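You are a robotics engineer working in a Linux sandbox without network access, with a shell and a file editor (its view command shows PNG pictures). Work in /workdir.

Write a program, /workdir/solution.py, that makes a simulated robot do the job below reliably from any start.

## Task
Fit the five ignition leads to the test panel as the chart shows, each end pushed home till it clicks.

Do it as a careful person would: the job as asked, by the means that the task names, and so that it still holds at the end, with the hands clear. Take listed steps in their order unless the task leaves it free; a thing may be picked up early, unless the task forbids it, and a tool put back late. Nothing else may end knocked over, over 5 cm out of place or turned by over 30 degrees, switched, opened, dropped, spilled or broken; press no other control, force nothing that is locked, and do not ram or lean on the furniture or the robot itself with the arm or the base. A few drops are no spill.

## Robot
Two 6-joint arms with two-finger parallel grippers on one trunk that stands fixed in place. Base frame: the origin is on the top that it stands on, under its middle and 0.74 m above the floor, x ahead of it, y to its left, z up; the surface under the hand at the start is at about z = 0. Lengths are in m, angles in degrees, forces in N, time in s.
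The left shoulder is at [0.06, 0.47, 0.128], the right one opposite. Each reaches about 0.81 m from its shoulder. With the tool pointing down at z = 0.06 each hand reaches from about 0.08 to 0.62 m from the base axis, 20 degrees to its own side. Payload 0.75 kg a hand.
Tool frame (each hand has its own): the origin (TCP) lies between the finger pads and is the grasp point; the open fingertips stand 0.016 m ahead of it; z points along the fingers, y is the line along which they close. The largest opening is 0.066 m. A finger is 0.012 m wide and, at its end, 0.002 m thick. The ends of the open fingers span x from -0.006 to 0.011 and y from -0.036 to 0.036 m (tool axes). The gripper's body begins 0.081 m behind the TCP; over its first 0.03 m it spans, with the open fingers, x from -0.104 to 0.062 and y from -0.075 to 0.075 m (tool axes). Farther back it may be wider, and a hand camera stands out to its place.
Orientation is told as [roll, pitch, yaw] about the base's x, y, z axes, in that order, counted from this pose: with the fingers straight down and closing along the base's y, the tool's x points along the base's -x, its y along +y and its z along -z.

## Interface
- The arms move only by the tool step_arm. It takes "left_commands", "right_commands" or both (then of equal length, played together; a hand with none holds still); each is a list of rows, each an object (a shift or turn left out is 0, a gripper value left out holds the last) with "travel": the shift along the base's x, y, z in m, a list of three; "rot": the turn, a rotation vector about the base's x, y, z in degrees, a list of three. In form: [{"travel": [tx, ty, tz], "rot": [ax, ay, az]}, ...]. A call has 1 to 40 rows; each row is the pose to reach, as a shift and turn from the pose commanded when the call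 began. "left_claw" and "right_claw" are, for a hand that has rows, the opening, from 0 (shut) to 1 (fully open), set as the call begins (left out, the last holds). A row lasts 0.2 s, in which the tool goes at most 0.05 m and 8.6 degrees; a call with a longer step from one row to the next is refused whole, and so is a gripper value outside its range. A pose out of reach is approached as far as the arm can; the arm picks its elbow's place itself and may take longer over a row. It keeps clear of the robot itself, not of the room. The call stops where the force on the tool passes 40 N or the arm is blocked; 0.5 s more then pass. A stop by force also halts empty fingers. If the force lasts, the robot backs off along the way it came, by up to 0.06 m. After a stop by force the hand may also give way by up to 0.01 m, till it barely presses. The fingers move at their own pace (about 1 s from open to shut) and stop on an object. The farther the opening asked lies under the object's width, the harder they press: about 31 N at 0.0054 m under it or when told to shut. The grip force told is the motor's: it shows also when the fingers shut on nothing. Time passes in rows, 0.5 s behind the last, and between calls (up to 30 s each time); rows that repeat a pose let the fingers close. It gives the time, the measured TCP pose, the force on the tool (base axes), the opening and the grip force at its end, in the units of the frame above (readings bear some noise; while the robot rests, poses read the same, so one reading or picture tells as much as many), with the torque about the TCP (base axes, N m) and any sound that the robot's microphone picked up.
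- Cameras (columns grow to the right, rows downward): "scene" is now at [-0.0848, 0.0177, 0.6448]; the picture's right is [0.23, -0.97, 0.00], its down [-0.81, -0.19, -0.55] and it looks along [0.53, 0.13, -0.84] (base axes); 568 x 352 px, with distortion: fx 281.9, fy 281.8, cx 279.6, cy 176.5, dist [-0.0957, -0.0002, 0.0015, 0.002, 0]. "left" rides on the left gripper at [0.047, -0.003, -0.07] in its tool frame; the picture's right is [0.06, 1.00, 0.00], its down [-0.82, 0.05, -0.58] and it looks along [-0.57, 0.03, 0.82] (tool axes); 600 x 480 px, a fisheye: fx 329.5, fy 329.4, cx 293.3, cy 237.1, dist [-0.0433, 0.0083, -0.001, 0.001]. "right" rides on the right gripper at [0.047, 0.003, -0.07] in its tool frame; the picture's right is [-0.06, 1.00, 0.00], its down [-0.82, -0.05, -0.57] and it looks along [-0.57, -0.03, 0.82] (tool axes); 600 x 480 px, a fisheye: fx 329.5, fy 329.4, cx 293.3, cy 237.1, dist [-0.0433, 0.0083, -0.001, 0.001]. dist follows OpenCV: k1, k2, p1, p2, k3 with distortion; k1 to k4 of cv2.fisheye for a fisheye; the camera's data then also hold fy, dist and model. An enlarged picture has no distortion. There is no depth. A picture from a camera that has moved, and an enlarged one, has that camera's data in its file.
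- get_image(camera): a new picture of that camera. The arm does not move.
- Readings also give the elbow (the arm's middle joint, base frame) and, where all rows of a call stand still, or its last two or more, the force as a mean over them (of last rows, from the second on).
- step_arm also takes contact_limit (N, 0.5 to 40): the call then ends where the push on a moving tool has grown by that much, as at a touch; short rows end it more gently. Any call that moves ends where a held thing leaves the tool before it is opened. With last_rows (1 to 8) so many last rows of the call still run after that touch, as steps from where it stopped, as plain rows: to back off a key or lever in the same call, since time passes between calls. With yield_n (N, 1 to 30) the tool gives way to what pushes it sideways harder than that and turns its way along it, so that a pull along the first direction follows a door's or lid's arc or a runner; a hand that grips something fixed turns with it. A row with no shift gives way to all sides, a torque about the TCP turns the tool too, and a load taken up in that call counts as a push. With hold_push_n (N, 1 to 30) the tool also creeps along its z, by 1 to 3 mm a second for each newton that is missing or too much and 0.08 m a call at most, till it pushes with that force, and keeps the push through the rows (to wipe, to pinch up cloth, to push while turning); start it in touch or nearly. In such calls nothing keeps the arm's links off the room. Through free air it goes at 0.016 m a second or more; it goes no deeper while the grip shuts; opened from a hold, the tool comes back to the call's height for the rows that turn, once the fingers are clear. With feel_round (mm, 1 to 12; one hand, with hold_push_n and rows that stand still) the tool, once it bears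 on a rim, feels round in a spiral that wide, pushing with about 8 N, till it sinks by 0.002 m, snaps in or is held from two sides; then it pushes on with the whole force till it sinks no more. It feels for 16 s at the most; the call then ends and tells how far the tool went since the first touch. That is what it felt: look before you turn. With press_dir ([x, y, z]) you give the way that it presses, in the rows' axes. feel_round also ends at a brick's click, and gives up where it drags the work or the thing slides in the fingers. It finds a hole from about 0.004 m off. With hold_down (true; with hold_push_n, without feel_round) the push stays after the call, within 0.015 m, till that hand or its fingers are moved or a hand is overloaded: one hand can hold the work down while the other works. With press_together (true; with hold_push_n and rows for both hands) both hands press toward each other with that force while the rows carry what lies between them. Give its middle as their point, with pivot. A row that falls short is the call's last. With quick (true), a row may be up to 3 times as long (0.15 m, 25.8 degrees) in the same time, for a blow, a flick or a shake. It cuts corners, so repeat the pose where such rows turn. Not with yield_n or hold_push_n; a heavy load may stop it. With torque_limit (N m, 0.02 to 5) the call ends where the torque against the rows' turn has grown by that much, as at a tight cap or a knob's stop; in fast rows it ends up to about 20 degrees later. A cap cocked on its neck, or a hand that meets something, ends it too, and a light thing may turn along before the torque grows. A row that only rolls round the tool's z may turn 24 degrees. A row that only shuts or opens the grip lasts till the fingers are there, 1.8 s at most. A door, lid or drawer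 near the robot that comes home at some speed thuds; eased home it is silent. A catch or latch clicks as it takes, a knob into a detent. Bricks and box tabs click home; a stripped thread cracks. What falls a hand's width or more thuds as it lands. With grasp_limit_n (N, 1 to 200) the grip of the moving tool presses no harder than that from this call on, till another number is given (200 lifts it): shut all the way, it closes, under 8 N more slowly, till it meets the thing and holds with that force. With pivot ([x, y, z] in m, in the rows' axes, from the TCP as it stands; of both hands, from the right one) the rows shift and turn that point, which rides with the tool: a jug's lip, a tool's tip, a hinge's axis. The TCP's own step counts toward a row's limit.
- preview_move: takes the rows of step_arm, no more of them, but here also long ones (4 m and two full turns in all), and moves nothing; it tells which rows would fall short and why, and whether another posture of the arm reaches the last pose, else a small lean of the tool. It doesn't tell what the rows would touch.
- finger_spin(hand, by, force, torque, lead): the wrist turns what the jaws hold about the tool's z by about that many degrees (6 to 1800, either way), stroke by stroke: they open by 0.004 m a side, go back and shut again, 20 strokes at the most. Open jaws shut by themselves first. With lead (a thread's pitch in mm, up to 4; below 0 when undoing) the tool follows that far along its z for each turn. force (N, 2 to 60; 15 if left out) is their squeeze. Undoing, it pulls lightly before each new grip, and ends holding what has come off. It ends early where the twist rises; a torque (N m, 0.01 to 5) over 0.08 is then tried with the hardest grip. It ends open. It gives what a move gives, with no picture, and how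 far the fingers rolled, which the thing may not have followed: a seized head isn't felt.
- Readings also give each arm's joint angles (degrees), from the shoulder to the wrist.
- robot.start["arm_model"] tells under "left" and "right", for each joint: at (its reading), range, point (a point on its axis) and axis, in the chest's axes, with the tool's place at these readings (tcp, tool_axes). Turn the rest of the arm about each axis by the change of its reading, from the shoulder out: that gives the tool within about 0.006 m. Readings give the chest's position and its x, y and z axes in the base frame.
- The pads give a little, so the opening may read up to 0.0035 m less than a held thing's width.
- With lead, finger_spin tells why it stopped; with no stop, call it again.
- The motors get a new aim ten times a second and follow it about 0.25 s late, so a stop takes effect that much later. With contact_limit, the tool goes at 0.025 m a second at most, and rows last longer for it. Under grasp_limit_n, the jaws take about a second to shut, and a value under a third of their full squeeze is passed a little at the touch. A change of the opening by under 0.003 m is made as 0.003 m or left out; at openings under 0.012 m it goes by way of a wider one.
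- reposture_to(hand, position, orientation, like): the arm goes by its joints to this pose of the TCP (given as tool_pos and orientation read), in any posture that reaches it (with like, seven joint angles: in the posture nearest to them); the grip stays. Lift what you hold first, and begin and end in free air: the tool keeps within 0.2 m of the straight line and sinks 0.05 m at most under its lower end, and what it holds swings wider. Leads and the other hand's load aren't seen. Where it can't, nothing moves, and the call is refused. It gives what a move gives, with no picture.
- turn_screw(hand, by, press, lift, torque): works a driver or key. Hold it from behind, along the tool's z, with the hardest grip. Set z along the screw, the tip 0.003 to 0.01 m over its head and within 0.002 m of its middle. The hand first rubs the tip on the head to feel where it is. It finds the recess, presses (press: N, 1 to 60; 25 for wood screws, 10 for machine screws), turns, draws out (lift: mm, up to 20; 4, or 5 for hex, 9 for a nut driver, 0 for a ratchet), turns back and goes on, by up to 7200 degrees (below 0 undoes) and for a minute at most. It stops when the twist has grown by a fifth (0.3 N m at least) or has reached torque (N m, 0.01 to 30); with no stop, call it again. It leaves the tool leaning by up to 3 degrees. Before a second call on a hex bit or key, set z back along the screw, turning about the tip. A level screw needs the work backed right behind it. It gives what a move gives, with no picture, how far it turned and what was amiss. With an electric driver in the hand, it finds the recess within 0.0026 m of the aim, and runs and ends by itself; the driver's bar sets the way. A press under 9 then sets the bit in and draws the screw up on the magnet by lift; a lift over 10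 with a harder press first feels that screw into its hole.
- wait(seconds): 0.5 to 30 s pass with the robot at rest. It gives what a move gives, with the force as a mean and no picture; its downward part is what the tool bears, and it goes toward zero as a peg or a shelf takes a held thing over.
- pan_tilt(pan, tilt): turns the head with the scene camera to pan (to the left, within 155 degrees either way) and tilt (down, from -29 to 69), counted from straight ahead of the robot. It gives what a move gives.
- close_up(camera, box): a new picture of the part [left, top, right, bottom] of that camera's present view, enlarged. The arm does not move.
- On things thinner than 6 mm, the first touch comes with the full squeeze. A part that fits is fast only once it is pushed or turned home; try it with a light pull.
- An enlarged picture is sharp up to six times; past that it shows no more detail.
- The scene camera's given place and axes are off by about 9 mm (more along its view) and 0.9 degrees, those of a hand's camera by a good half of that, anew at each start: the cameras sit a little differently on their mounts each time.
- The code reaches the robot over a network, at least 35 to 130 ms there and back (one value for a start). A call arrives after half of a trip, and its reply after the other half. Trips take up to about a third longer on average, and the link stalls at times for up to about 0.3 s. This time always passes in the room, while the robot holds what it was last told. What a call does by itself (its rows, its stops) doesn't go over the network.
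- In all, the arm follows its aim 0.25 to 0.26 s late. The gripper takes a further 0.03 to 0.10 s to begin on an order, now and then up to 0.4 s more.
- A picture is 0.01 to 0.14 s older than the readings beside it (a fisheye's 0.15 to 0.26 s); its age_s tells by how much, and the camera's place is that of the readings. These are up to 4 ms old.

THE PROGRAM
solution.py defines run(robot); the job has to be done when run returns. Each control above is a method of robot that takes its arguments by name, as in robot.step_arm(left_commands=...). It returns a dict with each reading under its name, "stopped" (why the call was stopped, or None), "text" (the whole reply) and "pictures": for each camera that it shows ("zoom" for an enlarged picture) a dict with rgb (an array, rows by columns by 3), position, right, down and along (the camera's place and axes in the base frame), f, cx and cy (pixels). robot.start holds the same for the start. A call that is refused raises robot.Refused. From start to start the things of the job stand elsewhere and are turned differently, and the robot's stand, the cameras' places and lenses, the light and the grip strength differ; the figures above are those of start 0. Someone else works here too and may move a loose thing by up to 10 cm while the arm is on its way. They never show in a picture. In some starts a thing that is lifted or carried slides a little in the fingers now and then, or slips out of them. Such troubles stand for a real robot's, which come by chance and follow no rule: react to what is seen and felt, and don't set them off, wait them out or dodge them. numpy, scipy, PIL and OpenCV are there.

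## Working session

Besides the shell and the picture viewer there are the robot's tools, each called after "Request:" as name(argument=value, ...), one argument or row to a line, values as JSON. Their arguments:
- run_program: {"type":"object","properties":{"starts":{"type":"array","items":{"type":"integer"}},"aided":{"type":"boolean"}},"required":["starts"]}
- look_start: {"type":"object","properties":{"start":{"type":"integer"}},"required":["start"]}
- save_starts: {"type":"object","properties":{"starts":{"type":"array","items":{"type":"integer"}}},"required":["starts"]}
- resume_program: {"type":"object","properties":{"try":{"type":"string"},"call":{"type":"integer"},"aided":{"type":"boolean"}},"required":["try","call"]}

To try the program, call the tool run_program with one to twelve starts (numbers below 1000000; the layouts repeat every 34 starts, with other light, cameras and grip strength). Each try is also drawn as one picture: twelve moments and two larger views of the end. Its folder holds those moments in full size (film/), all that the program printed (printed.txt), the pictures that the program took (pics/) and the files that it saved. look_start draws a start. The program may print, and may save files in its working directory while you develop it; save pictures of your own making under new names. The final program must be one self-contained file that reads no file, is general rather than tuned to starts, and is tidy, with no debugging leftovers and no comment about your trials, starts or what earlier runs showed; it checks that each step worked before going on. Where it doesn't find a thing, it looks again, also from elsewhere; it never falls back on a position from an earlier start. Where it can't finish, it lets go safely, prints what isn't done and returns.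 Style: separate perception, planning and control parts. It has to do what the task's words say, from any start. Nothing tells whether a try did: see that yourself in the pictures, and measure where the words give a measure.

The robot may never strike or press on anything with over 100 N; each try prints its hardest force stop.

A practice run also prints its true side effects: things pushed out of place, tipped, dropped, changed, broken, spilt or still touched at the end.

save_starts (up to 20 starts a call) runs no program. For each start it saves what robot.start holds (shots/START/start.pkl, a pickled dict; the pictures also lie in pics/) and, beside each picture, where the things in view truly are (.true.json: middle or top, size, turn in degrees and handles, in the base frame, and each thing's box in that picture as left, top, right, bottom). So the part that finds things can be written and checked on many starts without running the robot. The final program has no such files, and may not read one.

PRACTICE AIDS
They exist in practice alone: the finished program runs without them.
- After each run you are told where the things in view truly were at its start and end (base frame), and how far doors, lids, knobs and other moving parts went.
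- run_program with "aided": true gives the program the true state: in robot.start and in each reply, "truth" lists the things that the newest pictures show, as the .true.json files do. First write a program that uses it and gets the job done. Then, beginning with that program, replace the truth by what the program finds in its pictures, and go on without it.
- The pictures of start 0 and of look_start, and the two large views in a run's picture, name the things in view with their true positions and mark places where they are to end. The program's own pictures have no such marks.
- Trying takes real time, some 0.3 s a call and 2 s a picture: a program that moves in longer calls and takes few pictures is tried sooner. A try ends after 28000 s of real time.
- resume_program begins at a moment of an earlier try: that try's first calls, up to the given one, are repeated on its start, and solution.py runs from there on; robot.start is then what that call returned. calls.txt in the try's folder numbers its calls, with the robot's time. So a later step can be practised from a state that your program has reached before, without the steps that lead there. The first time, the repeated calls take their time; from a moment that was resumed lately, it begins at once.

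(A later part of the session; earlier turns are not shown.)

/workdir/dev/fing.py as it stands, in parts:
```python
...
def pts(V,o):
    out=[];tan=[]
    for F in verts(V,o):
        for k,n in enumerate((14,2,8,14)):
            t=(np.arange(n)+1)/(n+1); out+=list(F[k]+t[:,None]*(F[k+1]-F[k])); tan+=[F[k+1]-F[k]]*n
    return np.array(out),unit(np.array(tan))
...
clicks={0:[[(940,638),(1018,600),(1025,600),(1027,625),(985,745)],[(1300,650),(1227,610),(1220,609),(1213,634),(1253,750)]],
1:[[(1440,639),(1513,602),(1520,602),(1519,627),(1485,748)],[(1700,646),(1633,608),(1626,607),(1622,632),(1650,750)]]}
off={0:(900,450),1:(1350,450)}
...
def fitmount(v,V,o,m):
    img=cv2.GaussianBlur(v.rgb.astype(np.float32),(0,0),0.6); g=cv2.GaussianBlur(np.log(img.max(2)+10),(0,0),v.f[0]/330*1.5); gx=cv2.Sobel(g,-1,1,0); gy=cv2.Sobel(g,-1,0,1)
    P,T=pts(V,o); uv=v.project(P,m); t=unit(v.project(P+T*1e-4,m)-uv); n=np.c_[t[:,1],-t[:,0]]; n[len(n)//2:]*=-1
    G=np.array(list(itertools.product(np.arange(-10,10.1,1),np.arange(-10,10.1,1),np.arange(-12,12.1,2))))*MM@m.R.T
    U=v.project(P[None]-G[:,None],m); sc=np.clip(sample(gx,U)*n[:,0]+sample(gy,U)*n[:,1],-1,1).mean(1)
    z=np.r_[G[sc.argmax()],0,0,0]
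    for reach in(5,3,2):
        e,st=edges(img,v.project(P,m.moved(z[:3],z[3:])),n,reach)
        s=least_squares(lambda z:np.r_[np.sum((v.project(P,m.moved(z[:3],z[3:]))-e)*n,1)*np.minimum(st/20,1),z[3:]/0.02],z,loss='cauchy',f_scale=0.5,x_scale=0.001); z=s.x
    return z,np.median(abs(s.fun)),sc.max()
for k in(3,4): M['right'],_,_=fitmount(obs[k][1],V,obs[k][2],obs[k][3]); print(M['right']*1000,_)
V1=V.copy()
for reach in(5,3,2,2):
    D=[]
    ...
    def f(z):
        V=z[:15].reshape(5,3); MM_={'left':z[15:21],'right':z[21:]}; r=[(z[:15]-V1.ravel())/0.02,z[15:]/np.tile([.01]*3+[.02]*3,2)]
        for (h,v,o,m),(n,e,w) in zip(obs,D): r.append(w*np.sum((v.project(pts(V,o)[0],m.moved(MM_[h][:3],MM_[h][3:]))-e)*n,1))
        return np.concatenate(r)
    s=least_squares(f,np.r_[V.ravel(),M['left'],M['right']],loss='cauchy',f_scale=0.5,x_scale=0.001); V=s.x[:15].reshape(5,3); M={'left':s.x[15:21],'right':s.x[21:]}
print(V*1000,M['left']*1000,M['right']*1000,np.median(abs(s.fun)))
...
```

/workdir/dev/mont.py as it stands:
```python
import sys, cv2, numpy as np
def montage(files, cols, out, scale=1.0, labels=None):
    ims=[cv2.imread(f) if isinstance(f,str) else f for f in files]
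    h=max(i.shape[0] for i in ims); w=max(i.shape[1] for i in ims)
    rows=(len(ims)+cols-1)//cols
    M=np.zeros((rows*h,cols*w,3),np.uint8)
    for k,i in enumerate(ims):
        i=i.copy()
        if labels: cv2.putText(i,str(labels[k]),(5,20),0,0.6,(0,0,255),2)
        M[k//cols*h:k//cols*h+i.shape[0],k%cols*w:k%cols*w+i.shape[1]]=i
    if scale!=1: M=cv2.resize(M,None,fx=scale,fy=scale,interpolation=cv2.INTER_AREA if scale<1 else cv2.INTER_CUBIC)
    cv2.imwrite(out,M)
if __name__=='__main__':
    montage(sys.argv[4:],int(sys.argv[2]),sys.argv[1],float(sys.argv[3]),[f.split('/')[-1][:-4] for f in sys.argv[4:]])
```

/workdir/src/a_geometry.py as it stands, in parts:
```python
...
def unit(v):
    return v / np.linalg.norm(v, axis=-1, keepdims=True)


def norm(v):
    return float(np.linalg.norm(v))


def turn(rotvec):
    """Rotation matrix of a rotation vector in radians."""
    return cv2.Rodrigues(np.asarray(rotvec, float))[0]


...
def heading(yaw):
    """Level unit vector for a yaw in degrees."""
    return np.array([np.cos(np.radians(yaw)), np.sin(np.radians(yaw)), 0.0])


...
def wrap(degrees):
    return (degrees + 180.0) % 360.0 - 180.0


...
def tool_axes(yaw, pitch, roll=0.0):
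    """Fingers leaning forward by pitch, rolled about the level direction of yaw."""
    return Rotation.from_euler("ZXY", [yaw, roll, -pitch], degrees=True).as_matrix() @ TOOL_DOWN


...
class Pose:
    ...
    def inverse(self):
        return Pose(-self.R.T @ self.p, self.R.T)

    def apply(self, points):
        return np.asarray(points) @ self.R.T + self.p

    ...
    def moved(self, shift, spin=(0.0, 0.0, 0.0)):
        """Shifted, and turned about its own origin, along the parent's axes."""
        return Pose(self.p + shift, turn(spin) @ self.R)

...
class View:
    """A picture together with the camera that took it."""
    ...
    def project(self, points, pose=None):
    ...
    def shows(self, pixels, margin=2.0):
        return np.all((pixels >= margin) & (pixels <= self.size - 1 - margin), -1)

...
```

View /workdir/view/m1.png

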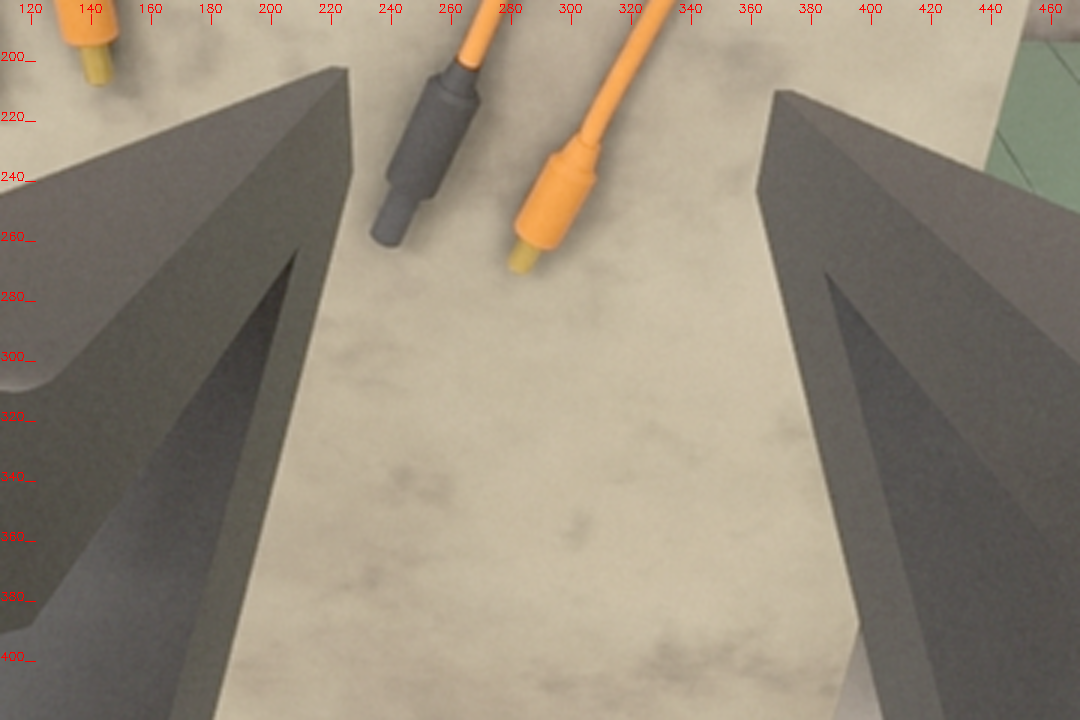

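```bash
cd /workdir && python3 - <<'EOF'
s=open('dev/fing.py').read()
s=s.replace("1:[[(1440,639),(1513,602),(1520,602),(1519,627),(1485,748)],[(1700,646),(1633,608),(1626,607),(1622,632),(1650,750)]]}","1:np.array([[(150,228),(220,202),(225.5,202.5),(227.5,237),(200,346)],[(440,238),(373.5,210),(368,210),(362,243),(388,356)]])*.75+(1350,450)}")
s=s.replace("r=[(z[:15]-V1.ravel())/0.02,","r=[(z[:15]-V1.ravel())/0.002,30*np.sum((V-V1)[[0,4]]*unit(V1[[0,4]]-V1[[1,3]]),1)/0.001,[(V[2,2]-V[1,2])/1e-4,(V[2,0]-V[1,0])/1e-4,(V[2,1]-V[3,1])/1e-4]," )
s=s.replace("z[15:]/np.tile([.01]*3+[.02]*3,2)","z[15:]/np.tile([.004]*3+[.004]*3,2)").replace("z[3:]/0.02]","z[3:]/0.005]")
s=s.replace("loss='cauchy',f_scale=0.5,x_scale=0.001); V=","loss='soft_l1',f_scale=0.5,x_scale=0.001); V=").replace("loss='cauchy',f_scale=0.5,x_scale=0.001); z=","loss='soft_l1',f_scale=0.5,x_scale=0.001); z=")
s=s.replace("(14,2,8,14)","(14,1,8,14)")
open('dev/fing.py','w').write(s)
EOF
python3 dev/fing.py | tail -n +7
```

```text
[[ 12.21   8.12 -10.19]
 [  6.46   0.46  17.95]
 [  4.48  -0.16  22.26]
 [ -4.68  -0.35  21.28]
 [ -9.42  -0.24 -20.04]] [-0.19 -1.84 -0.02  4.85 -0.04  9.97]
[-6.06 -4.56  3.81 -4.26 37.7   3.53] 0.6927869572469874
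[-7.05 -3.38  3.65  5.14 47.41  9.66] 0.87806318364355
[[ 11.6   14.59  -8.55]
 [  6.34   1.42  19.65]
 [  6.34  -0.11  19.65]
 [ -3.77  -0.11  19.81]
 [-17.94   3.84 -19.05]] [ 1.53 -2.63 -2.81 -2.31  0.4   7.83] [-1.4  -3.76  3.28  2.08 -1.09  7.22] 0.2787921261298889
[[ 0.73 -2.81 -2.52 -3.75  0.35  5.18  0.08  0.94]
 [-1.37 -3.3   3.45  1.79  0.95  6.6   0.1   0.86]
 [-2.46  1.3   9.65 -3.96  0.01 -6.31  0.13  0.86]
 [ 1.43 -2.78 -2.08  8.34  0.59 -1.68  0.12  0.82]
 [ 3.59 -6.26 -1.45  2.26  0.05 -5.92  0.1   0.91]
 [-2.16  0.66  3.72  6.61  4.9  -2.02  0.13  0.78]
 [ 5.42 -3.18 -0.6  -2.58  3.65 -1.7   0.14  0.8 ]
 [-2.92  0.09  4.9   2.58 -5.5   2.44  0.12  0.96]
 [-3.01 -3.72 11.94 -4.43  1.6   0.1   0.11  0.89]
 [-9.71 -9.19  8.17  6.71  6.43 -6.35  0.11  0.78]
 [-0.16 -2.29 -4.21  0.39  1.82 -5.65  0.12  0.82]
 [-4.2  -1.    0.57 -1.33 11.17 -2.49  0.13  0.94]]
mean [-3.01 -0.28  3.53 -3.29  1.02 -1.13  0.12  0.89] [-2.55  0.4   4.1   2.15  1.5   2.57  0.13  0.85] 
std [4.17 3.44 5.12 4.73 3.38 5.03 0.03 0.08] max [13.34  9.19 13.04 13.11 11.17 13.72  0.25  0.99] 0.6401696789439766
[[ 14.39  14.59 -12.36]
 [  9.12   1.42  15.84]
 [  9.12  -0.11  15.84]
 [ -0.99  -0.11  16.  ]
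 [-15.16   3.84 -22.86]]
```

```bash
cd /workdir && python3 - <<'EOF'
s=open('dev/fing.py').read()
s=s.replace("V1=V.copy()\nfor reach in(5,3,2,2):","V=np.array([[11.6,14.6,-8.5],[6.3,1.4,19.6],[6.3,-.1,19.6],[-3.8,-.1,19.8],[-10,-.1,-10]])*MM; M={'left':np.array([1.53,-2.63,-2.81,-2.31,0.4,7.83])*MM,'right':np.array([-1.4,-3.76,3.28,2.08,-1.09,7.22])*MM}\nV1=V.copy()\nfor reach in(12,8,5,3,2,2):")
s=s.replace("(V[2,1]-V[3,1])/1e-4]","(V[2,1]-V[3,1])/1e-4,(V[4,1]-V[3,1])/3e-4]")
open('dev/fing.py','w').write(s)
EOF
python3 dev/fing.py | sed -n '14,19p;32,40p'
```

```text
[[ 11.71  14.41  -8.57]
 [  6.52   1.45  19.25]
 [  6.52  -0.1   19.25]
 [ -3.51  -0.1   19.44]
 [-13.96   2.76  -9.18]] [ 1.73 -2.48 -3.27 -1.04  0.45  8.52] [-1.21 -3.89  2.85  0.95 -1.09  6.52] 0.2912983731321369
[[ 0.9  -2.8  -3.02 -3.64  0.84  5.38  0.11  0.96]
std [4.2  3.45 5.16 3.99 3.14 4.96 0.03 0.07] max [13.26  9.27 13.32 12.01 11.53 13.39  0.28  0.99] 0.6376640406144689
[[ 14.34  14.41 -11.95]
 [  9.14   1.45  15.87]
 [  9.14  -0.1   15.87]
 [ -0.89  -0.1   16.06]
 [-11.33   2.76 -12.55]]
```

```bash
cd /workdir && cat > src/b_parts.py <<'EOF'
# ======================================================================================
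# The parts: their shapes, and what the chart asks for
# ======================================================================================


def tower(angle):
    return 0.0, 31 * np.cos(np.radians(angle)), 31 * np.sin(np.radians(angle))


# Panel frame: origin on the bench under the mouth of the middle tower, x into the sockets.
CAP_HEIGHT = 80 * MM
SOCKETS = {name: np.array(place) * MM + CAP_HEIGHT * Z_AXIS for name, place in {
    "1": (4, 210, -16), "2": (4, 168, -16), "3": (4, 126, -16), "4": (4, 84, -16),
    "white": tower(20), "yellow": tower(110), "green": tower(200), "blue": tower(290),
    "middle": (0, 0, 0), "coil": (0, -88, -8)}.items()}


def hole_radius(name):
    return (5.6 if name.isdigit() else 4.15) * MM


@dataclass(frozen=True)
class PlugShape:
    """A turned part: (distance from the tip, radius), ending in a stub of its cable."""
    profile: np.ndarray
    nose: float
    shoulder: float
    length: float
    radius: float
    nose_radius: float


def plug_shape(nose, nose_radius, shoulder, radius, neck):
    length = shoulder + 10
    profile = [(0, nose_radius - 0.8), (0.8, nose_radius), (nose, nose_radius), (nose, radius - 0.6),
               (nose + 0.6, radius), (shoulder, radius), (shoulder + neck, 5.4), (length, 4), (length, 3),
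               (length + 12, 3)]
    return PlugShape(np.array(profile) * MM, *np.array([nose, shoulder, length, radius, nose_radius]) * MM)


SHAPES = {"boot": plug_shape(22, 5.4, 56, 8.5, 3),
          "orange": plug_shape(14, 4.0, 40, 7.5, 2),
          "grey": plug_shape(14, 4.0, 40, 7.5, 2)}

# Outline of the +y fingertip as the hand camera sees it (tool frame, y from the pad).
FINGER_OUTLINE = np.array([(14.3, 14.4, -12.0), (9.1, 1.45, 15.9), (9.1, -0.1, 15.9),
                           (-0.9, -0.1, 16.0), (-11.3, 2.8, -12.5)]) * MM
FULL_OPENING = 66 * MM


EOF
cat > src/c_panel.py <<'EOF'
# ======================================================================================
# Perception: edges, fingers and the panel
# ======================================================================================


def sample(image, pixels):
    """Bilinear samples of an image at an array of pixel positions with two leading axes."""
    pixels = np.asarray(pixels, np.float32)
    return cv2.remap(image, pixels[..., 0], pixels[..., 1], cv2.INTER_LINEAR,
                     borderMode=cv2.BORDER_REPLICATE)


def blur(image, sigma):
    return cv2.GaussianBlur(image.astype(np.float32), (0, 0), sigma)


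def log_value(view, sigma=0.6):
    return np.log(blur(view.rgb, sigma).max(2) + 12)


def normals_of(view, points, tangents, pose=None):
    """Pixels of points on a curve, and the curve's normals in the picture."""
    pixels = view.project(points, pose)
    along = unit(view.project(points + 1e-4 * tangents, pose) - pixels)
    return pixels, np.stack([along[..., 1], -along[..., 0]], -1)


def nearest_edges(image, pixels, normals, reach):
    """The strongest step near each pixel along its normal: rising in grey, any in colour."""
    steps = np.arange(-reach - 1, reach + 1.01, 0.5)
    profiles = sample(image, pixels[:, None] + steps[None, :, None] * normals[:, None])
    slope = profiles[:, 4:] - profiles[:, :-4]
    if slope.ndim == 3:
        slope = np.linalg.norm(slope, axis=2)
    steps = steps[2:-2]
    best = np.clip((slope * np.exp(-0.5 * (steps / reach) ** 2)).argmax(1), 1, len(steps) - 2)
    before, peak, after = (slope[np.arange(len(best)), best + k] for k in (-1, 0, 1))
    nudge = np.clip(0.5 * (before - after) / np.minimum(before - 2 * peak + after, -1e-6), -1, 1)
    return pixels + (steps[best] + 0.5 * nudge)[:, None] * normals, peak


def robust(residuals, scale):
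    """Residuals whose squares add up to a Cauchy loss."""
    return np.sign(residuals) * np.sqrt(np.log1p((residuals / scale) ** 2))


def solve(residuals, start):
    return least_squares(residuals, start, x_scale=1e-3, max_nfev=30).x


def finger_edges(opening):
    points, tangents = [], []
    for side in (-1, 1):
        corners = (FINGER_OUTLINE + [0, opening / 2, 0]) * [1, side, 1]
        for a, b, count in zip(corners, corners[1:], (14, 1, 8, 14)):
            points += [a + (b - a) * (k + 1) / (count + 1) for k in range(count)]
            tangents += [-side * unit(b - a)] * count
    return np.array(points), np.array(tangents)


def locate_camera_on_hand(view, nominal, opening):
    """The hand camera's pose in the tool frame from the outline of the fingers, or None."""
    points, tangents = finger_edges(opening)
    _, normals = normals_of(view, points, tangents, nominal)
    grid = np.arange(-15, 15.1, 1.25) * MM
    shifts = np.array(list(itertools.product(grid, grid, grid[::2]))) @ nominal.R.T
    pixels = view.project(points[None] - shifts[:, None], nominal)
    coarse, gap = log_value(view, view.f[0] / 250), view.f[0] / 150
    contrast = sample(coarse, pixels + gap * normals) - sample(coarse, pixels - gap * normals)
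    x = np.r_[shifts[np.clip(contrast, -0.4, 0.4).mean(1).argmax()], 0, 0, 0]
    image = blur(view.rgb, 0.6)
    for reach in (6, 3, 2):
        edges, strength = nearest_edges(image, view.project(points, nominal.moved(x[:3], x[3:])), normals, reach)

        def misses(x):
            return np.sum((view.project(points, nominal.moved(x[:3], x[3:])) - edges) * normals, 1)

        x = solve(lambda x: np.r_[robust(misses(x), reach / 4) * np.minimum(strength / 20, 1), x[3:] / 0.008], x)
    found = (np.abs(misses(x)) < 0.7) & (strength > 10)
    return nominal.moved(x[:3], x[3:]) if found.mean() > 0.75 else None


def guess_panel(view):
    """Rough pose of the panel from its red, yellow, green and blue parts."""
    r, g, b = np.moveaxis(np.log(blur(view.rgb, 0.8) + 12), 2, 0)
    tints = {"red": np.minimum(r - g, 0.7) - 2 * np.maximum(g - b - 0.25, 0), "yellow": np.minimum(r, g) - b,
             "green": g - np.maximum(r, b), "blue": b - r}
    marks = [("red", SOCKETS["coil"] + [0.02, y, 0.012]) for y in (-0.014, 0.014)]
    marks += [("red", SOCKETS["middle"] + [0.02, y, z]) for y, z in ((0.015, 0.03), (-0.03, 0.012))]
    marks += [(name, SOCKETS[name] + [0.006, 0, 0.006]) for name in ("yellow", "green", "blue")]
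    marks += [("blue", np.array([0.025, y, 0.005])) for y in np.linspace(-0.1, 0.24, 5)]
    x, y = np.meshgrid(np.arange(0.22, 0.62, 0.003), np.arange(-0.35, 0.25, 0.003))
    places = np.stack([x, y, 0 * x], -1)
    score = sum(sample(np.clip(tints[tint], 0, 0.7), view.project(places + mark)) for tint, mark in marks)
    return Pose(places.reshape(-1, 3)[blur(score, 1).argmax()], np.eye(3))


def hole_candidates(view, panel, names, slack):
    """Dark discs with a lighter rim in the plane of the sockets: (panel-frame place, radius, score)."""
    cell = 0.4 * MM
    places = np.array([SOCKETS[name] for name in names])
    low, high = places.min(0) - slack - 9 * MM, places.max(0) + slack + 9 * MM
    y, z = np.meshgrid(np.arange(low[1], high[1], cell), np.arange(low[2], high[2], cell))
    plane = np.stack([0 * y + places[:, 0].mean(), y, z], -1)
    pixels = view.project(panel.apply(plane))
    flat = sample(log_value(view), pixels)
    inner, rim = blur(flat, 1), cv2.dilate(flat, np.ones((3, 3), np.uint8))
    angles = np.linspace(0, 2 * np.pi, 16, endpoint=False)

    def ring(image, radius):
        return np.array([np.roll(image, (round(radius / cell * np.sin(a)), round(radius / cell * np.cos(a))), (0, 1))
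                         for a in angles])

    found = []
    for radius in {hole_radius(name) for name in names}:
        steps = np.sort(ring(rim, radius + 0.5 * MM) - ring(inner, radius - 1.2 * MM), 0)
        score = blur(np.minimum(steps[2:9].mean(0), 1.5) * view.shows(pixels, 4), 1)
        peaks = (score == ndimage.maximum_filter(score, 15)) & (score > 0.15)
        found += [(plane[i, j], radius, score[i, j]) for i, j in zip(*np.nonzero(peaks))]
    return found


def match_holes(view, panel, names, slack):
    """Pixels of the sockets, by the shift of their pattern that explains most dark discs."""
    holes = hole_candidates(view, panel, names, slack)
    pairs = [(name, (place - SOCKETS[name])[1:], place, min(score, 0.6)) for name in names
             for place, radius, score in holes
             if radius == hole_radius(name) and norm((place - SOCKETS[name])[1:]) < slack]
    best, best_score = {}, 0.0
    for _, shift, _, _ in pairs:
        chosen = {}
        for name, other, place, score in pairs:
            score *= 1 - (norm(other - shift) / (2 * MM + slack / 4)) ** 2
            if score > chosen.get(name, (0.0,))[0]:
                chosen[name] = score, place
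        total = sum(score for score, _ in chosen.values()) * (1 - 0.3 * (norm(shift) / slack) ** 2)
        if total > best_score:
            best, best_score = chosen, total
    return {name: view.project(panel.apply(place)) for name, (_, place) in best.items()}


@dataclass
class Sighting:
    """Rims of sockets in one picture: panel-frame points and the edges that were found for them."""
    view: View
    names: list
    points: np.ndarray
    edges: np.ndarray
    normals: np.ndarray

    def misses(self, camera_in_panel):
        return np.sum((self.view.project(self.points, camera_in_panel) - self.edges) * self.normals, 1)


def sight_sockets(view, panel, names, slack, doubt):
    """Fit the camera's pose in the panel frame to the rims of the sockets.

    doubt is the spread (m, rad) of the pose that the view and the panel imply.
    Returns the fitted pose and the sighting, or None."""
    prior = panel.inverse() @ view.pose
    names = [name for name in names if view.shows(view.project(SOCKETS[name], prior), -60)]
    centres = match_holes(view, panel, names, slack) if names else {}
    if not centres:
        return None
    spread = np.repeat(doubt, 3)
    places, pixels = np.array([SOCKETS[name] for name in centres]), np.array(list(centres.values()))
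    scale = view.f[0] / norm(places.mean(0) - prior.p) * MM
    x = np.zeros(6)
    for width in (4.0, 0.7):
        x = solve(lambda x: np.r_[3 * robust(view.project(places, prior.moved(x[:3], x[3:])) - pixels,
                                             width * scale).ravel(), x / spread], x)
    angles = np.linspace(0, 2 * np.pi, 36, endpoint=False)
    circle = np.c_[0 * angles, np.cos(angles), np.sin(angles)]
    points = np.concatenate([SOCKETS[name] + hole_radius(name) * circle for name in names])
    tangents = np.tile(np.cross(X_AXIS, circle), (len(names), 1))
    image = blur(view.rgb, 0.6).max(2)
    usable = np.repeat([name in centres for name in names], len(angles))
    for reach in (max(1.2 * scale, 2), max(0.6 * scale, 1.5), max(0.4 * scale, 1.5)):
        rims, normals = normals_of(view, points, tangents, prior.moved(x[:3], x[3:]))
        edges, strength = nearest_edges(image, rims, normals, round(reach * 2) / 2)
        usable = usable & (strength > 5) & view.shows(rims, 4)
        seen = Sighting(view, names, points[usable], edges[usable], normals[usable])
        x = solve(lambda x: np.r_[robust(seen.misses(prior.moved(x[:3], x[3:])), reach / 3), x / spread], x)
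        pose = prior.moved(x[:3], x[3:])
        close = np.abs(np.sum((view.project(points, pose) - edges) * normals, 1)) < max(0.7, reach / 3)
        good = (close & (strength > 5) & view.shows(rims, 4)).reshape(len(names), -1)
        whole = good.mean(1) > 0.55
        usable = np.repeat(whole, len(angles))
        if not whole.any():
            return None
    usable &= good.ravel()
    return pose, Sighting(view, [name for name, ok in zip(names, whole) if ok],
                          points[usable], edges[usable], normals[usable])


EOF
cat > dev/lib.py <<'EOF'
import sys,pickle,glob,os,json
sys.path.insert(0,'/workdir/dev')
exec(compile(''.join(open(f).read() for f in sorted(glob.glob('/workdir/src/[a-y]_*.py'))),'/workdir/dev/all_src.py','exec'))
open('/workdir/dev/all_src.py','w').write(''.join(open(f).read() for f in sorted(glob.glob('/workdir/src/[a-y]_*.py'))))
from mont import montage
np.set_printoptions(precision=2,suppress=True,linewidth=200)
def tool(r,h): return Pose(np.array(r[h+'_tool_pos']),Rotation.from_euler('xyz',r[h+'_orientation'],degrees=True).as_matrix()@TOOL_DOWN)
def dots(im,px,col=(0,255,0),r=0.9):
    for q in np.asarray(px).reshape(-1,2):
        if np.all(np.abs(q)<5000): cv2.circle(im,tuple(int(a) for a in q*16),int(r*16),col,-1,cv2.LINE_AA,4)
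def load(run):
    log=pickle.load(open(f'/workdir/runs/{run}/log.pkl','rb'))
    for n,k,r in log:
        for p in r.get('pictures',{}).values() if isinstance(r,dict) else ():
            if 'png' in p and 'rgb' not in p: p['rgb']=cv2.imdecode(p.pop('png'),1)
    return log
def view_of(r): return View(list(r['pictures'].values())[0])
EOF
cat > dev/t1.py <<'EOF'
from lib import *
import time
P=pickle.load(open('dev/panels.pkl','rb'))
for i in range(34):
    d=pickle.load(open(f'shots/{i}/start.pkl','rb')); g=guess_panel(View(d['pictures']['scene']))
    ms=[locate_camera_on_hand(View(d['pictures'][h]),tool(d,h).inverse()@View(d['pictures'][h]).pose,d[h+'_opening']) for h in('left','right')]
    print(i,((g.p[:2]-P[i][0])*1000).round(),[m is not None for m in ms],end=' | ')
log=load('005_start0'); panel=guess_panel(view_of(log[4][2])); print(panel.p)
for i,(n,k,r) in enumerate(log):
    if n=='close_up':
        v=view_of(r); t=time.time(); o=sight_sockets(v,panel,list(SOCKETS),0.025,(0.01,0.05))
        if o is None: print(i,None); continue
        print(i,k['camera'],o[1].names,(v.pose.to(panel@o[0])*[1e3,1e3,1e3,57.3,57.3,57.3]),np.std(o[1].misses(o[0])).round(2),np.mean(o[1].misses(o[0])).round(2),round(time.time()-t,2))
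EOF
python3 dev/t1.py
```

```text
0 [-19. -62.] [True, True] | 1 [-18. -61.] [True, True] | 2 [-18. -55.] [True, True] | 3 [-19. -60.] [True, True] | 4 [-21. -55.] [True, True] | 5 [-20. -65.] [True, True] | 6 [-20. -54.] [True, True] | 7 [-20. -61.] [True, True] | 8 [-20. -59.] [True, True] | 9 [-19. -63.] [True, True] | 10 [-17. -62.] [True, True] | 11 [ -21. -147.] [True, True] | 12 [-19. -61.] [True, True] | 13 [-18. -59.] [True, True] | 14 [-20. -54.] [True, True] | 15 [-20. -58.] [True, True] | 16 [-19. -62.] [True, True] | 17 [-19. -68.] [True, True] | 18 [ -21. -129.] [True, True] | 19 [-17. -62.] [True, True] | 20 [-17. -55.] [True, True] | 21 [-15. -58.] [True, True] | 22 [-19. -64.] [True, True] | 23 [-17. -56.] [True, True] | 24 [-18. -55.] [True, True] | 25 [-16. -63.] [True, True] | 26 [-20. -58.] [True, True] | 27 [-18. -58.] [True, True] | 28 [-18. -68.] [True, True] | 29 [ -17. -114.] [True, True] | 30 [-20. -58.] [True, True] | 31 [ -19. -129.] [True, True] | 32 [-20. -63.] [True, True] | 33 [-16. -60.] [True, True] | [ 0.44 -0.11  0.  ]
5 scene ['1', '2', '3', '4', 'white', 'yellow', 'green', 'blue', 'middle', 'coil'] [-0.74 12.52 -1.79 -0.59 -0.36 -0.88] 0.27 -0.11 0.19
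7 right ['4', 'white', 'yellow', 'green', 'blue', 'middle', 'coil'] [ 4.18  8.84  1.55  1.05  0.57 -0.4 ] 0.26 -0.07 0.2
9 right ['1', '2', '3', '4', 'yellow', 'green', 'blue', 'middle', 'coil'] [ 3.16  8.03  0.02  0.71  0.29 -0.28] 0.19 -0.21 0.21
11 right ['1', '2', '3', '4', 'white', 'yellow', 'green', 'blue', 'middle', 'coil'] [ 4.24  8.89  2.24  1.01  0.22 -0.46] 0.27 -0.03 0.2
13 right ['1', '2', '3', '4', 'white', 'yellow', 'green', 'blue', 'middle'] [ 3.05  9.11  1.79  0.92  0.1  -0.39] 0.25 -0.14 0.19
15 right ['1', '2', '3', '4', 'green', 'blue'] [ 2.77  8.87 -0.38  0.94 -0.03 -0.38] 0.18 -0.25 0.16
17 right ['1', '2', '3', '4', 'green', 'blue', 'middle'] [ 3.44  9.67  1.3   0.81  0.03 -0.24] 0.27 -0.03 0.17
19 right ['1', '2', '3', '4', 'white', 'blue'] [ 3.66  9.22  1.83  0.87  0.05 -0.3 ] 0.21 -0.14 0.18
22 left ['2', '3', 'coil'] [ 19.79 -21.53  -2.77  -1.72   1.21  -2.16] 0.2 0.08 0.21
24 left ['1'] [ 4.78  9.96 -0.79  0.52  0.58  3.07] 0.15 -0.01 0.19
26 left ['1', '2', '3', '4', 'white', 'yellow', 'green', 'blue', 'middle'] [-0.69 15.43  4.77  0.1   1.55 -0.71] 0.24 0.0 0.18
28 left ['1', '2', '3', '4', 'white', 'yellow', 'green', 'blue', 'middle'] [-1.02 14.17  3.46  0.62  2.07 -0.94] 0.25 -0.14 0.35
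30 left ['2', '3', '4', 'blue'] [-0.51 16.7  -8.07  1.08 -0.93  0.25] 0.17 -0.3 0.4
32 left ['1', '2', '3', '4', 'green', 'blue'] [-0.13 11.44 -1.88  0.65  0.55 -0.73] 0.18 -0.21 0.19
34 left ['1', '2', '3', '4', 'white', 'yellow', 'green', 'blue', 'middle', 'coil'] [ 0.4  14.26  3.95  0.82  1.92 -1.17] 0.27 -0.1 0.17
```

```bash
cd /workdir && cat > src/f_kinematics.py <<'EOF'
# ======================================================================================
# Planning: the arm's model
# ======================================================================================

JOINTS = [0, 1, 3, 4, 5, 6]


class Kinematics:
    """One arm as a chain of six turning axes in the base frame."""

    def __init__(self, start, hand):
        model = start["arm_model"][hand]
        chest = Pose(np.array(start["chest position"], float),
                     Rotation.from_matrix(np.array(start["chest axes"]).T).as_matrix())
        self.home = np.radians(model["at"])[JOINTS]
        self.limits = np.radians(model["range"])[JOINTS]
        self.points = chest.apply(np.array(model["point"])[JOINTS])
        self.axes = unit(np.array(model["axis"])[JOINTS]) @ chest.R.T
        self.tool = chest @ Pose(np.array(model["tcp"], float),
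                                 Rotation.from_matrix(np.array(model["tool_axes"]).T).as_matrix())

    def forward(self, angles):
        """The tool's pose, and a point on each axis with its direction."""
        R, p = np.eye(3), np.zeros(3)
        points, axes = np.empty((6, 3)), np.empty((6, 3))
        for j in range(6):
            points[j], axes[j] = R @ self.points[j] + p, R @ self.axes[j]
            R = R @ turn(self.axes[j] * (angles[j] - self.home[j]))
            p = points[j] - R @ self.points[j]
        return Pose(p, R) @ self.tool, points, axes

    def jacobian(self, angles):
        tool, points, axes = self.forward(angles)
        return tool, np.c_[np.cross(axes, tool.p - points), axes].T

    def inverse(self, pose, seed):
        """Joint angles near the seed that reach the pose, or None."""
        angles = np.array(seed, float)
        weights = np.array([1, 1, 1, 0.2, 0.2, 0.2])
        for _ in range(40):
            tool, J = self.jacobian(angles)
            miss, J = tool.to(pose) * weights, J * weights[:, None]
            if norm(miss) < 0.05 * MM:
                return angles
            step = np.linalg.solve(J.T @ J + 1e-5 * np.eye(6), J.T @ miss)
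            angles += step * min(1.0, 0.4 / np.abs(step).max())
        return None


EOF
cat > dev/logproxy.py <<'EOF'


import pickle as _pickle, traceback as _tb
class _Proxy:
    def __init__(s,robot):
        s._r=robot; s.Refused=robot.Refused; s.start=robot.start; s.log=[('start',{},s._pack(robot.start))]
    def _pack(s,r):
        r=dict(r); r['pictures']={c:{**{k:v for k,v in p.items() if k!='rgb'},'png':cv2.imencode('.jpg',p['rgb'],[cv2.IMWRITE_JPEG_QUALITY,98,cv2.IMWRITE_JPEG_SAMPLING_FACTOR,cv2.IMWRITE_JPEG_SAMPLING_FACTOR_444])[1]} for c,p in r.get('pictures',{}).items()}
        return r
    def __getattr__(s,name):
        def f(**k):
            r=getattr(s._r,name)(**k); s.log.append((name,k,s._pack(r))); return r
        return f
_run=run
_P=None
def run(robot):
    global _P
    _P=_Proxy(robot)
    try: _run(_P)
    except Exception:
        print(_tb.format_exc()[-1500:])
    finally: _pickle.dump(_P.log,open('log.pkl','wb'))
EOF
cat > dev/e5.py <<'EOF'
def ori(o): return Rotation.from_euler('xyz',o,degrees=True).as_matrix()@TOOL_DOWN
class Bot:
    def __init__(s,robot):
        s.r=robot; s.last=robot.start; s.cmd={h:s.pose(h) for h in('left','right')}
    def call(s,name,**k):
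        r=getattr(s.r,name)(**k)
        if 'left_tool_pos' in r: s.last=r
        return r
    def pose(s,h): return Pose(np.array(s.last[h+'_tool_pos']),ori(s.last[h+'_orientation']))
    def goto(s,claw=None,hold=1,**T):
        D={h:s.cmd[h].to(t) for h,t in T.items()}
        n=int(max(1,*[np.ceil(max(norm(d[:3])/0.04,np.degrees(norm(d[3:]))/7)) for d in D.values()]))
        k={}
        for h,d in D.items():
            k[h+'_commands']=[{'travel':list(d[:3]*min(i+1,n)/n),'rot':list(np.degrees(d[3:])*min(i+1,n)/n)} for i in range(n+hold)]
            if claw is not None: k[h+'_claw']=claw
            s.cmd[h]=T[h]
        r=s.call('step_arm',**k)
        if r['stopped']:
            print('STOP',r['stopped']); s.cmd={h:s.pose(h) for h in s.cmd}
        return r
def box(v,pts,pad=0):
    u=v.project(np.array(pts)); lo=np.maximum(u.min(0)-pad,0); hi=np.minimum(u.max(0)+pad,v.size)
    return [int(a) for a in (*lo,*hi)]
def run(robot):
    b=Bot(robot); SG={'left':1,'right':-1}
    park={h:Pose(np.array([0.28,0.45*s,0.29]),tool_axes(0,0)) for h,s in SG.items()}
    b.goto(claw=0.5,**park)
    b.call('pan_tilt',pan=0,tilt=58)
    v=View(b.call('get_image',camera='scene')['pictures']['scene'])
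    panel=guess_panel(v)
    z=View(b.call('close_up',camera='scene',box=box(v,panel.apply(list(SOCKETS.values())),10))['pictures']['zoom'])
    o=sight_sockets(z,panel,list(SOCKETS),0.025,(0.01,0.05))
    rel=z.pose@o[0].inverse(); mid=rel.apply(SOCKETS['middle']); panel=Pose(np.r_[mid[:2],0],np.eye(3))
    for s in(1,-1):
        r=b.call('close_up',camera='scene',box=box(v,[(x,s*y,0) for x,y in((0.08,0),(0.64,0),(0.64,0.64),(0.16,0.56))]))
    truth=[t for t in r['truth'] if 'size' in t]
    allt={tuple(t['centre']):t for t in robot.start['truth']+truth if t['name'].endswith(('plug','boot'))}
    for h,sg in SG.items():
        b.call('close_up',camera=h,box=[170,100,430,360])
        tgt=panel.apply(SOCKETS['3' if h=='left' else 'middle'])
        for dx,dy,dz,yaw,pit,roll in[(-.09,.0,.10,0,25,10),(-.07,.0,.05,0,25,10),(-.07,.06,.05,0,25,0),(-.07,.0,.05,0,25,10),(-.07,-.04,.05,0,25,20),(-.07,0,.05,0,25,10),(-.1,.12,.03,-30,40,0),(-.12,.15,.12,-40,15,0),(-.15,-.02,.03,10,45,0)]:
            b.goto(**{h:Pose(tgt+[dx,sg*dy,dz],tool_axes(sg*yaw,pit,-sg*roll))})
            b.call('close_up',camera=h,box=[100,30,500,330])
        b.goto(**{h:Pose(np.array([0.25,0.15*sg,0.2]),tool_axes(0,20))})
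        T=[t for t in allt.values() if t['centre'][1]*sg>0 and abs(t['centre'][1]-panel.p[1]-0.07)>0.3 or t['centre'][1]*sg>0 and t['centre'][0]<panel.p[0]-0.05]
        for t in T[:4]:
            yaw=wrap(2*(t['yaw']+90))/2
            p=np.array(t['centre'])-heading(yaw)*0.008; p[2]=0.06
            b.goto(**{h:Pose(p+[0,0,0.05],tool_axes(yaw,20))},hold=0); b.goto(**{h:Pose(p,tool_axes(yaw,20))})
            b.call('close_up',camera=h,box=[160,10,440,290])
            b.goto(**{h:Pose(p+[0,0,0.07],tool_axes(yaw,20))},hold=0)
        b.goto(**{h:park[h]})
EOF
cat src/[a-f]_*.py dev/e5.py dev/logproxy.py > solution.py
```

```text
(no output)
```

Request:
run_program(
  starts=[2,12,15,26,27,29],
  aided=true,
)

```text
start 2: the program ran to its end; ended at 56 s after 60 calls; force stops 0; side effects: none; picture: runs/008_start2/film.png
truly, at the start (base frame, m): orange plug lead middle [0.225, 0.312, 0.005]; orange tower plug middle [0.349, 0.297, 0.008], turned -108.0 degrees; spark plug boot middle [0.321, 0.23, 0.014], turned -120.0 degrees; orange plug lead middle [0.347, 0.253, 0.003]; orange tower plug middle [0.464, 0.28, 0.008], turned -90.0 degrees; spark plug boot middle [0.47, 0.244, 0.009], turned -84.0 degrees; orange plug lead middle [0.341, 0.338, 0.006]; orange tower plug middle [0.452, 0.386, 0.008], turned -72.0 degrees; spark plug boot middle [0.465, 0.347, 0.009], turned -72.0 degrees; orange plug lead middle [0.398, -0.182, 0.014]; orange tower plug middle [0.514, -0.214, 0.008], turned -114.0 degrees; spark plug boot middle [0.497, -0.252, 0.009], turned -113.0 degrees; grey coil lead middle [0.263, -0.267, 0.003]; grey tower plug middle [0.367, -0.205, 0.008], turned -69.0 degrees; grey tower plug middle [0.382, -0.244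, 0.008], turned -69.0 degrees
truly, at the end (base frame, m): orange plug lead middle [0.225, 0.312, 0.005]; orange tower plug middle [0.349, 0.297, 0.008], turned -108.0 degrees; spark plug boot middle [0.321, 0.23, 0.014], turned -120.0 degrees; orange plug lead middle [0.347, 0.253, 0.003]; orange tower plug middle [0.464, 0.28, 0.008], turned -90.0 degrees; spark plug boot middle [0.47, 0.244, 0.009], turned -84.0 degrees; orange plug lead middle [0.341, 0.338, 0.006]; orange tower plug middle [0.452, 0.386, 0.008], turned -72.0 degrees; spark plug boot middle [0.465, 0.347, 0.009], turned -72.0 degrees; orange plug lead middle [0.398, -0.182, 0.014]; orange tower plug middle [0.514, -0.214, 0.008], turned -114.0 degrees; spark plug boot middle [0.497, -0.252, 0.009], turned -113.0 degrees; grey coil lead middle [0.263, -0.267, 0.003]; grey tower plug middle [0.367, -0.205, 0.008], turned -69.0 degrees; grey tower plug middle [0.382, -0.244, 0.008], turned -69.0 degrees; short shaft middle [0.32, -0.667, 0.046], turned -90.0 degrees

start 12: the program ran to its end; ended at 67 s after 68 calls; force stops 0; side effects: none; picture: runs/008_start12/film.png
truly, at the start (base frame, m): orange plug lead middle [0.344, 0.196, 0.003]; orange tower plug middle [0.467, 0.223, 0.008], turned -96.0 degrees; spark plug boot middle [0.462, 0.181, 0.009], turned -96.0 degrees; orange plug lead middle [0.136, 0.277, 0.005]; orange tower plug middle [0.26, 0.287, 0.008], turned -95.0 degrees; spark plug boot middle [0.252, 0.232, 0.009], turned -101.0 degrees; orange plug lead middle [0.235, 0.229, 0.003]; orange tower plug middle [0.35, 0.271, 0.008], turned -81.0 degrees; spark plug boot middle [0.358, 0.229, 0.009], turned -80.0 degrees; orange plug lead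 middle [0.281, -0.4, 0.009]; orange tower plug middle [0.38, -0.474, 0.008], turned 61.0 degrees; spark plug boot middle [0.392, -0.447, 0.008], turned 56.0 degrees; grey coil lead middle [0.294, -0.338, 0.003]; grey tower plug middle [0.407, -0.299, 0.008], turned -80.0 degrees; grey tower plug middle [0.412, -0.321, 0.008], turned -73.0 degrees
truly, at the end (base frame, m): orange plug lead middle [0.344, 0.196, 0.003]; orange tower plug middle [0.467, 0.223, 0.008], turned -96.0 degrees; spark plug boot middle [0.462, 0.181, 0.009], turned -96.0 degrees; orange plug lead middle [0.136, 0.277, 0.005]; orange tower plug middle [0.26, 0.287, 0.008], turned -95.0 degrees; spark plug boot middle [0.252, 0.232, 0.009], turned -101.0 degrees; orange plug lead middle [0.235, 0.229, 0.003]; orange tower plug middle [0.35, 0.271, 0.008], turned -81.0 degrees; spark plug boot middle [0.358, 0.229, 0.009], turned -80.0 degrees; orange plug lead middle [0.281, -0.4, 0.009]; orange tower plug middle [0.38, -0.474, 0.008], turned 61.0 degrees; spark plug boot middle [0.392, -0.447, 0.008], turned 56.0 degrees; grey coil lead middle [0.294, -0.338, 0.003]; grey tower plug middle [0.407, -0.299, 0.008], turned -80.0 degrees; grey tower plug middle [0.412, -0.321, 0.008], turned -73.0 degrees; short shaft middle [0.27, -0.767, 0.046], turned -90.0 degrees

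start 15: the program ran to its end; ended at 62 s after 68 calls; force stops 0; side effects: none; picture: runs/008_start15/film.png
truly, at the start (base frame, m): orange plug lead middle [0.24, 0.258, 0.003]; orange tower plug middle [0.362, 0.245, 0.008], turned -106.0 degrees; spark plug boot middle [0.35, 0.204, 0.009], turned -106.0 degrees; orange plug lead middle [0.348, 0.378, 0.006]; orange tower plug middle [0.44, 0.305, 0.008], turned -135.0 degrees; spark plug boot middle [0.456, 0.324, 0.009], turned -110.0 degrees; orange plug lead middle [0.454, 0.423, 0.003]; orange tower plug middle [0.572, 0.457, 0.008], turned -83.0 degrees; spark plug boot middle [0.578, 0.415, 0.009], turned -85.0 degrees; orange plug lead middle [0.41, -0.219, 0.003]; orange tower plug middle [0.532, -0.231, 0.008], turned -105.0 degrees; spark plug boot middle [0.521, -0.271, 0.009], turned -105.0 degrees; grey coil lead middle [0.297, -0.048, 0.003]; grey tower plug middle [0.41, -0.089, 0.008], turned -120.0 degrees; grey tower plug middle [0.389, -0.125, 0.008], turned -120.0 degrees; short shaft middle [0.37, -0.667, 0.046], turned -90.0 degrees
truly, at the end (base frame, m): orange plug lead middle [0.24, 0.258, 0.003]; orange tower plug middle [0.362, 0.245, 0.008], turned -106.0 degrees; spark plug boot middle [0.35, 0.204, 0.009], turned -106.0 degrees; orange plug lead middle [0.348, 0.378, 0.006]; orange tower plug middle [0.44, 0.305, 0.008], turned -135.0 degrees; spark plug boot middle [0.456, 0.324, 0.009], turned -110.0 degrees; orange plug lead middle [0.454, 0.423, 0.003]; orange tower plug middle [0.572, 0.457, 0.008], turned -83.0 degrees; spark plug boot middle [0.578, 0.415, 0.009], turned -85.0 degrees; orange plug lead middle [0.41, -0.219, 0.003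]; orange tower plug middle [0.532, -0.231, 0.008], turned -105.0 degrees; spark plug boot middle [0.521, -0.271, 0.009], turned -105.0 degrees; grey coil lead middle [0.297, -0.048, 0.003]; grey tower plug middle [0.41, -0.089, 0.008], turned -120.0 degrees; grey tower plug middle [0.389, -0.125, 0.008], turned -120.0 degrees; ball bearing middle [0.305, -0.635, 0.007], turned -90.0 degrees

start 26: the program ran to its end; ended at 67 s after 72 calls; force stops 0; side effects: none; picture: runs/008_start26/film.png
truly, at the start (base frame, m): orange plug lead middle [0.168, 0.128, 0.006]; orange tower plug middle [0.257, 0.213, 0.007], turned -55.0 degrees; spark plug boot middle [0.274, 0.186, 0.009], turned -52.0 degrees; orange plug lead middle [0.257, 0.167, 0.003]; orange tower plug middle [0.353, 0.25, 0.008], turned -58.0 degrees; spark plug boot middle [0.368, 0.21, 0.009], turned -55.0 degrees; orange plug lead middle [0.353, 0.382, 0.003]; orange tower plug middle [0.469, 0.343, 0.008], turned -118.0 degrees; spark plug boot middle [0.449, 0.306, 0.009], turned -118.0 degrees; orange plug lead middle [0.297, -0.314, 0.003]; orange tower plug middle [0.42, -0.321, 0.008], turned -103.0 degrees; spark plug boot middle [0.411, -0.362, 0.009], turned -103.0 degrees; grey coil lead middle [0.232, -0.228, 0.003]; grey tower plug middle [0.353, -0.232, 0.008], turned -101.0 degrees; grey tower plug middle [0.345, -0.273, 0.008], turned -101.0 degrees
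truly, at the end (base frame, m): orange plug lead middle [0.168, 0.128, 0.006]; orange tower plug middle [0.257, 0.213, 0.007], turned -55.0 degrees; spark plug boot middle [0.274, 0.186, 0.009], turned -52.0 degrees; orange plug lead middle [0.257, 0.167, 0.003]; orange tower plug middle [0.353, 0.25, 0.008], turned -58.0 degrees; spark plug boot middle [0.368, 0.21, 0.009], turned -55.0 degrees; orange plug lead middle [0.353, 0.382, 0.003]; orange tower plug middle [0.469, 0.343, 0.008], turned -118.0 degrees; spark plug boot middle [0.449, 0.306, 0.009], turned -118.0 degrees; orange plug lead middle [0.297, -0.314, 0.003]; orange tower plug middle [0.42, -0.321, 0.008], turned -103.0 degrees; spark plug boot middle [0.411, -0.362, 0.009], turned -103.0 degrees; grey coil lead middle [0.232, -0.228, 0.003]; grey tower plug middle [0.353, -0.232, 0.008], turned -101.0 degrees; grey tower plug middle [0.345, -0.273, 0.008], turned -101.0 degrees; short shaft middle [0.27, -0.717, 0.046], turned -90.0 degrees

start 27: the program ran to its end; ended at 68 s after 72 calls; force stops 0; side effects: none; picture: runs/008_start27/film.png
truly, at the start (base frame, m): orange plug lead middle [0.332, 0.318, 0.006]; orange tower plug middle [0.453, 0.289, 0.007], turned -113.0 degrees; spark plug boot middle [0.427, 0.239, 0.011], turned -120.0 degrees; orange plug lead middle [0.333, 0.305, 0.01]; orange tower plug middle [0.394, 0.407, 0.014], turned 154.0 degrees; spark plug boot middle [0.442, 0.35, 0.009], turned 108.0 degrees; orange plug lead middle [0.393, 0.429, 0.003]; orange tower plug middle [0.495, 0.497, 0.008], turned -66.0 degrees; spark plug boot middle [0.512, 0.459, 0.009], turned -66.0 degrees; orange plug lead middle [0.18, -0.245, 0.003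]; orange tower plug middle [0.294, -0.291, 0.008], turned -122.0 degrees; spark plug boot middle [0.271, -0.327, 0.009], turned -122.0 degrees; grey coil lead middle [0.389, -0.253, 0.003]; grey tower plug middle [0.496, -0.197, 0.008], turned -73.0 degrees; grey tower plug middle [0.509, -0.237, 0.008], turned -73.0 degrees; short shaft middle [0.32, -0.667, 0.046], turned -90.0 degrees
truly, at the end (base frame, m): orange plug lead middle [0.332, 0.318, 0.006]; orange tower plug middle [0.453, 0.289, 0.007], turned -113.0 degrees; spark plug boot middle [0.427, 0.239, 0.011], turned -120.0 degrees; orange plug lead middle [0.333, 0.305, 0.01]; orange tower plug middle [0.394, 0.407, 0.014], turned 154.0 degrees; spark plug boot middle [0.442, 0.35, 0.009], turned 108.0 degrees; orange plug lead middle [0.393, 0.429, 0.003]; orange tower plug middle [0.495, 0.497, 0.008], turned -66.0 degrees; spark plug boot middle [0.512, 0.459, 0.009], turned -66.0 degrees; orange plug lead middle [0.18, -0.245, 0.003]; orange tower plug middle [0.294, -0.291, 0.008], turned -122.0 degrees; spark plug boot middle [0.271, -0.327, 0.009], turned -122.0 degrees; grey coil lead middle [0.389, -0.253, 0.003]; grey tower plug middle [0.496, -0.197, 0.008], turned -73.0 degrees; grey tower plug middle [0.509, -0.237, 0.008], turned -73.0 degrees; short shaft middle [0.32, -0.667, 0.046], turned -90.0 degrees

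start 29: the program ran to its end; ended at 63 s after 72 calls; force stops 0; side effects: none; picture: runs/008_start29/film.png
truly, at the start (base frame, m): orange plug lead middle [0.234, 0.24, 0.007]; orange tower plug middle [0.349, 0.201, 0.007], turned -118.0 degrees; spark plug boot middle [0.332, 0.164, 0.008], turned -118.0 degrees; orange plug lead middle [0.104, 0.292, 0.005]; orange tower plug middle [0.227, 0.282, 0.008], turned -104.0 degrees; spark plug boot middle [0.215, 0.243, 0.009], turned -103.0 degrees; orange plug lead middle [0.251, 0.306, 0.004]; orange tower plug middle [0.365, 0.317, 0.008], turned -80.0 degrees; spark plug boot middle [0.372, 0.276, 0.009], turned -80.0 degrees; orange plug lead middle [0.274, -0.446, 0.003]; orange tower plug middle [0.383, -0.389, 0.008], turned -72.0 degrees; spark plug boot middle [0.396, -0.429, 0.009], turned -72.0 degrees; grey coil lead middle [0.238, -0.227, 0.003]; grey tower plug middle [0.351, -0.272, 0.008], turned -121.0 degrees; grey tower plug middle [0.329, -0.307, 0.008], turned -121.0 degrees
truly, at the end (base frame, m): orange plug lead middle [0.234, 0.24, 0.007]; orange tower plug middle [0.349, 0.201, 0.007], turned -118.0 degrees; spark plug boot middle [0.332, 0.164, 0.008], turned -118.0 degrees; orange plug lead middle [0.104, 0.292, 0.005]; orange tower plug middle [0.227, 0.282, 0.008], turned -104.0 degrees; spark plug boot middle [0.215, 0.243, 0.009], turned -103.0 degrees; orange plug lead middle [0.251, 0.306, 0.004]; orange tower plug middle [0.365, 0.317, 0.008], turned -80.0 degrees; spark plug boot middle [0.372, 0.276, 0.009], turned -80.0 degrees; orange plug lead middle [0.274, -0.446, 0.003]; orange tower plug middle [0.383, -0.389, 0.008], turned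 -72.0 degrees; spark plug boot middle [0.396, -0.429, 0.009], turned -72.0 degrees; grey coil lead middle [0.238, -0.227, 0.003]; grey tower plug middle [0.351, -0.272, 0.008], turned -121.0 degrees; grey tower plug middle [0.329, -0.307, 0.008], turned -121.0 degrees; short shaft middle [0.27, -0.767, 0.046], turned -90.0 degrees
```

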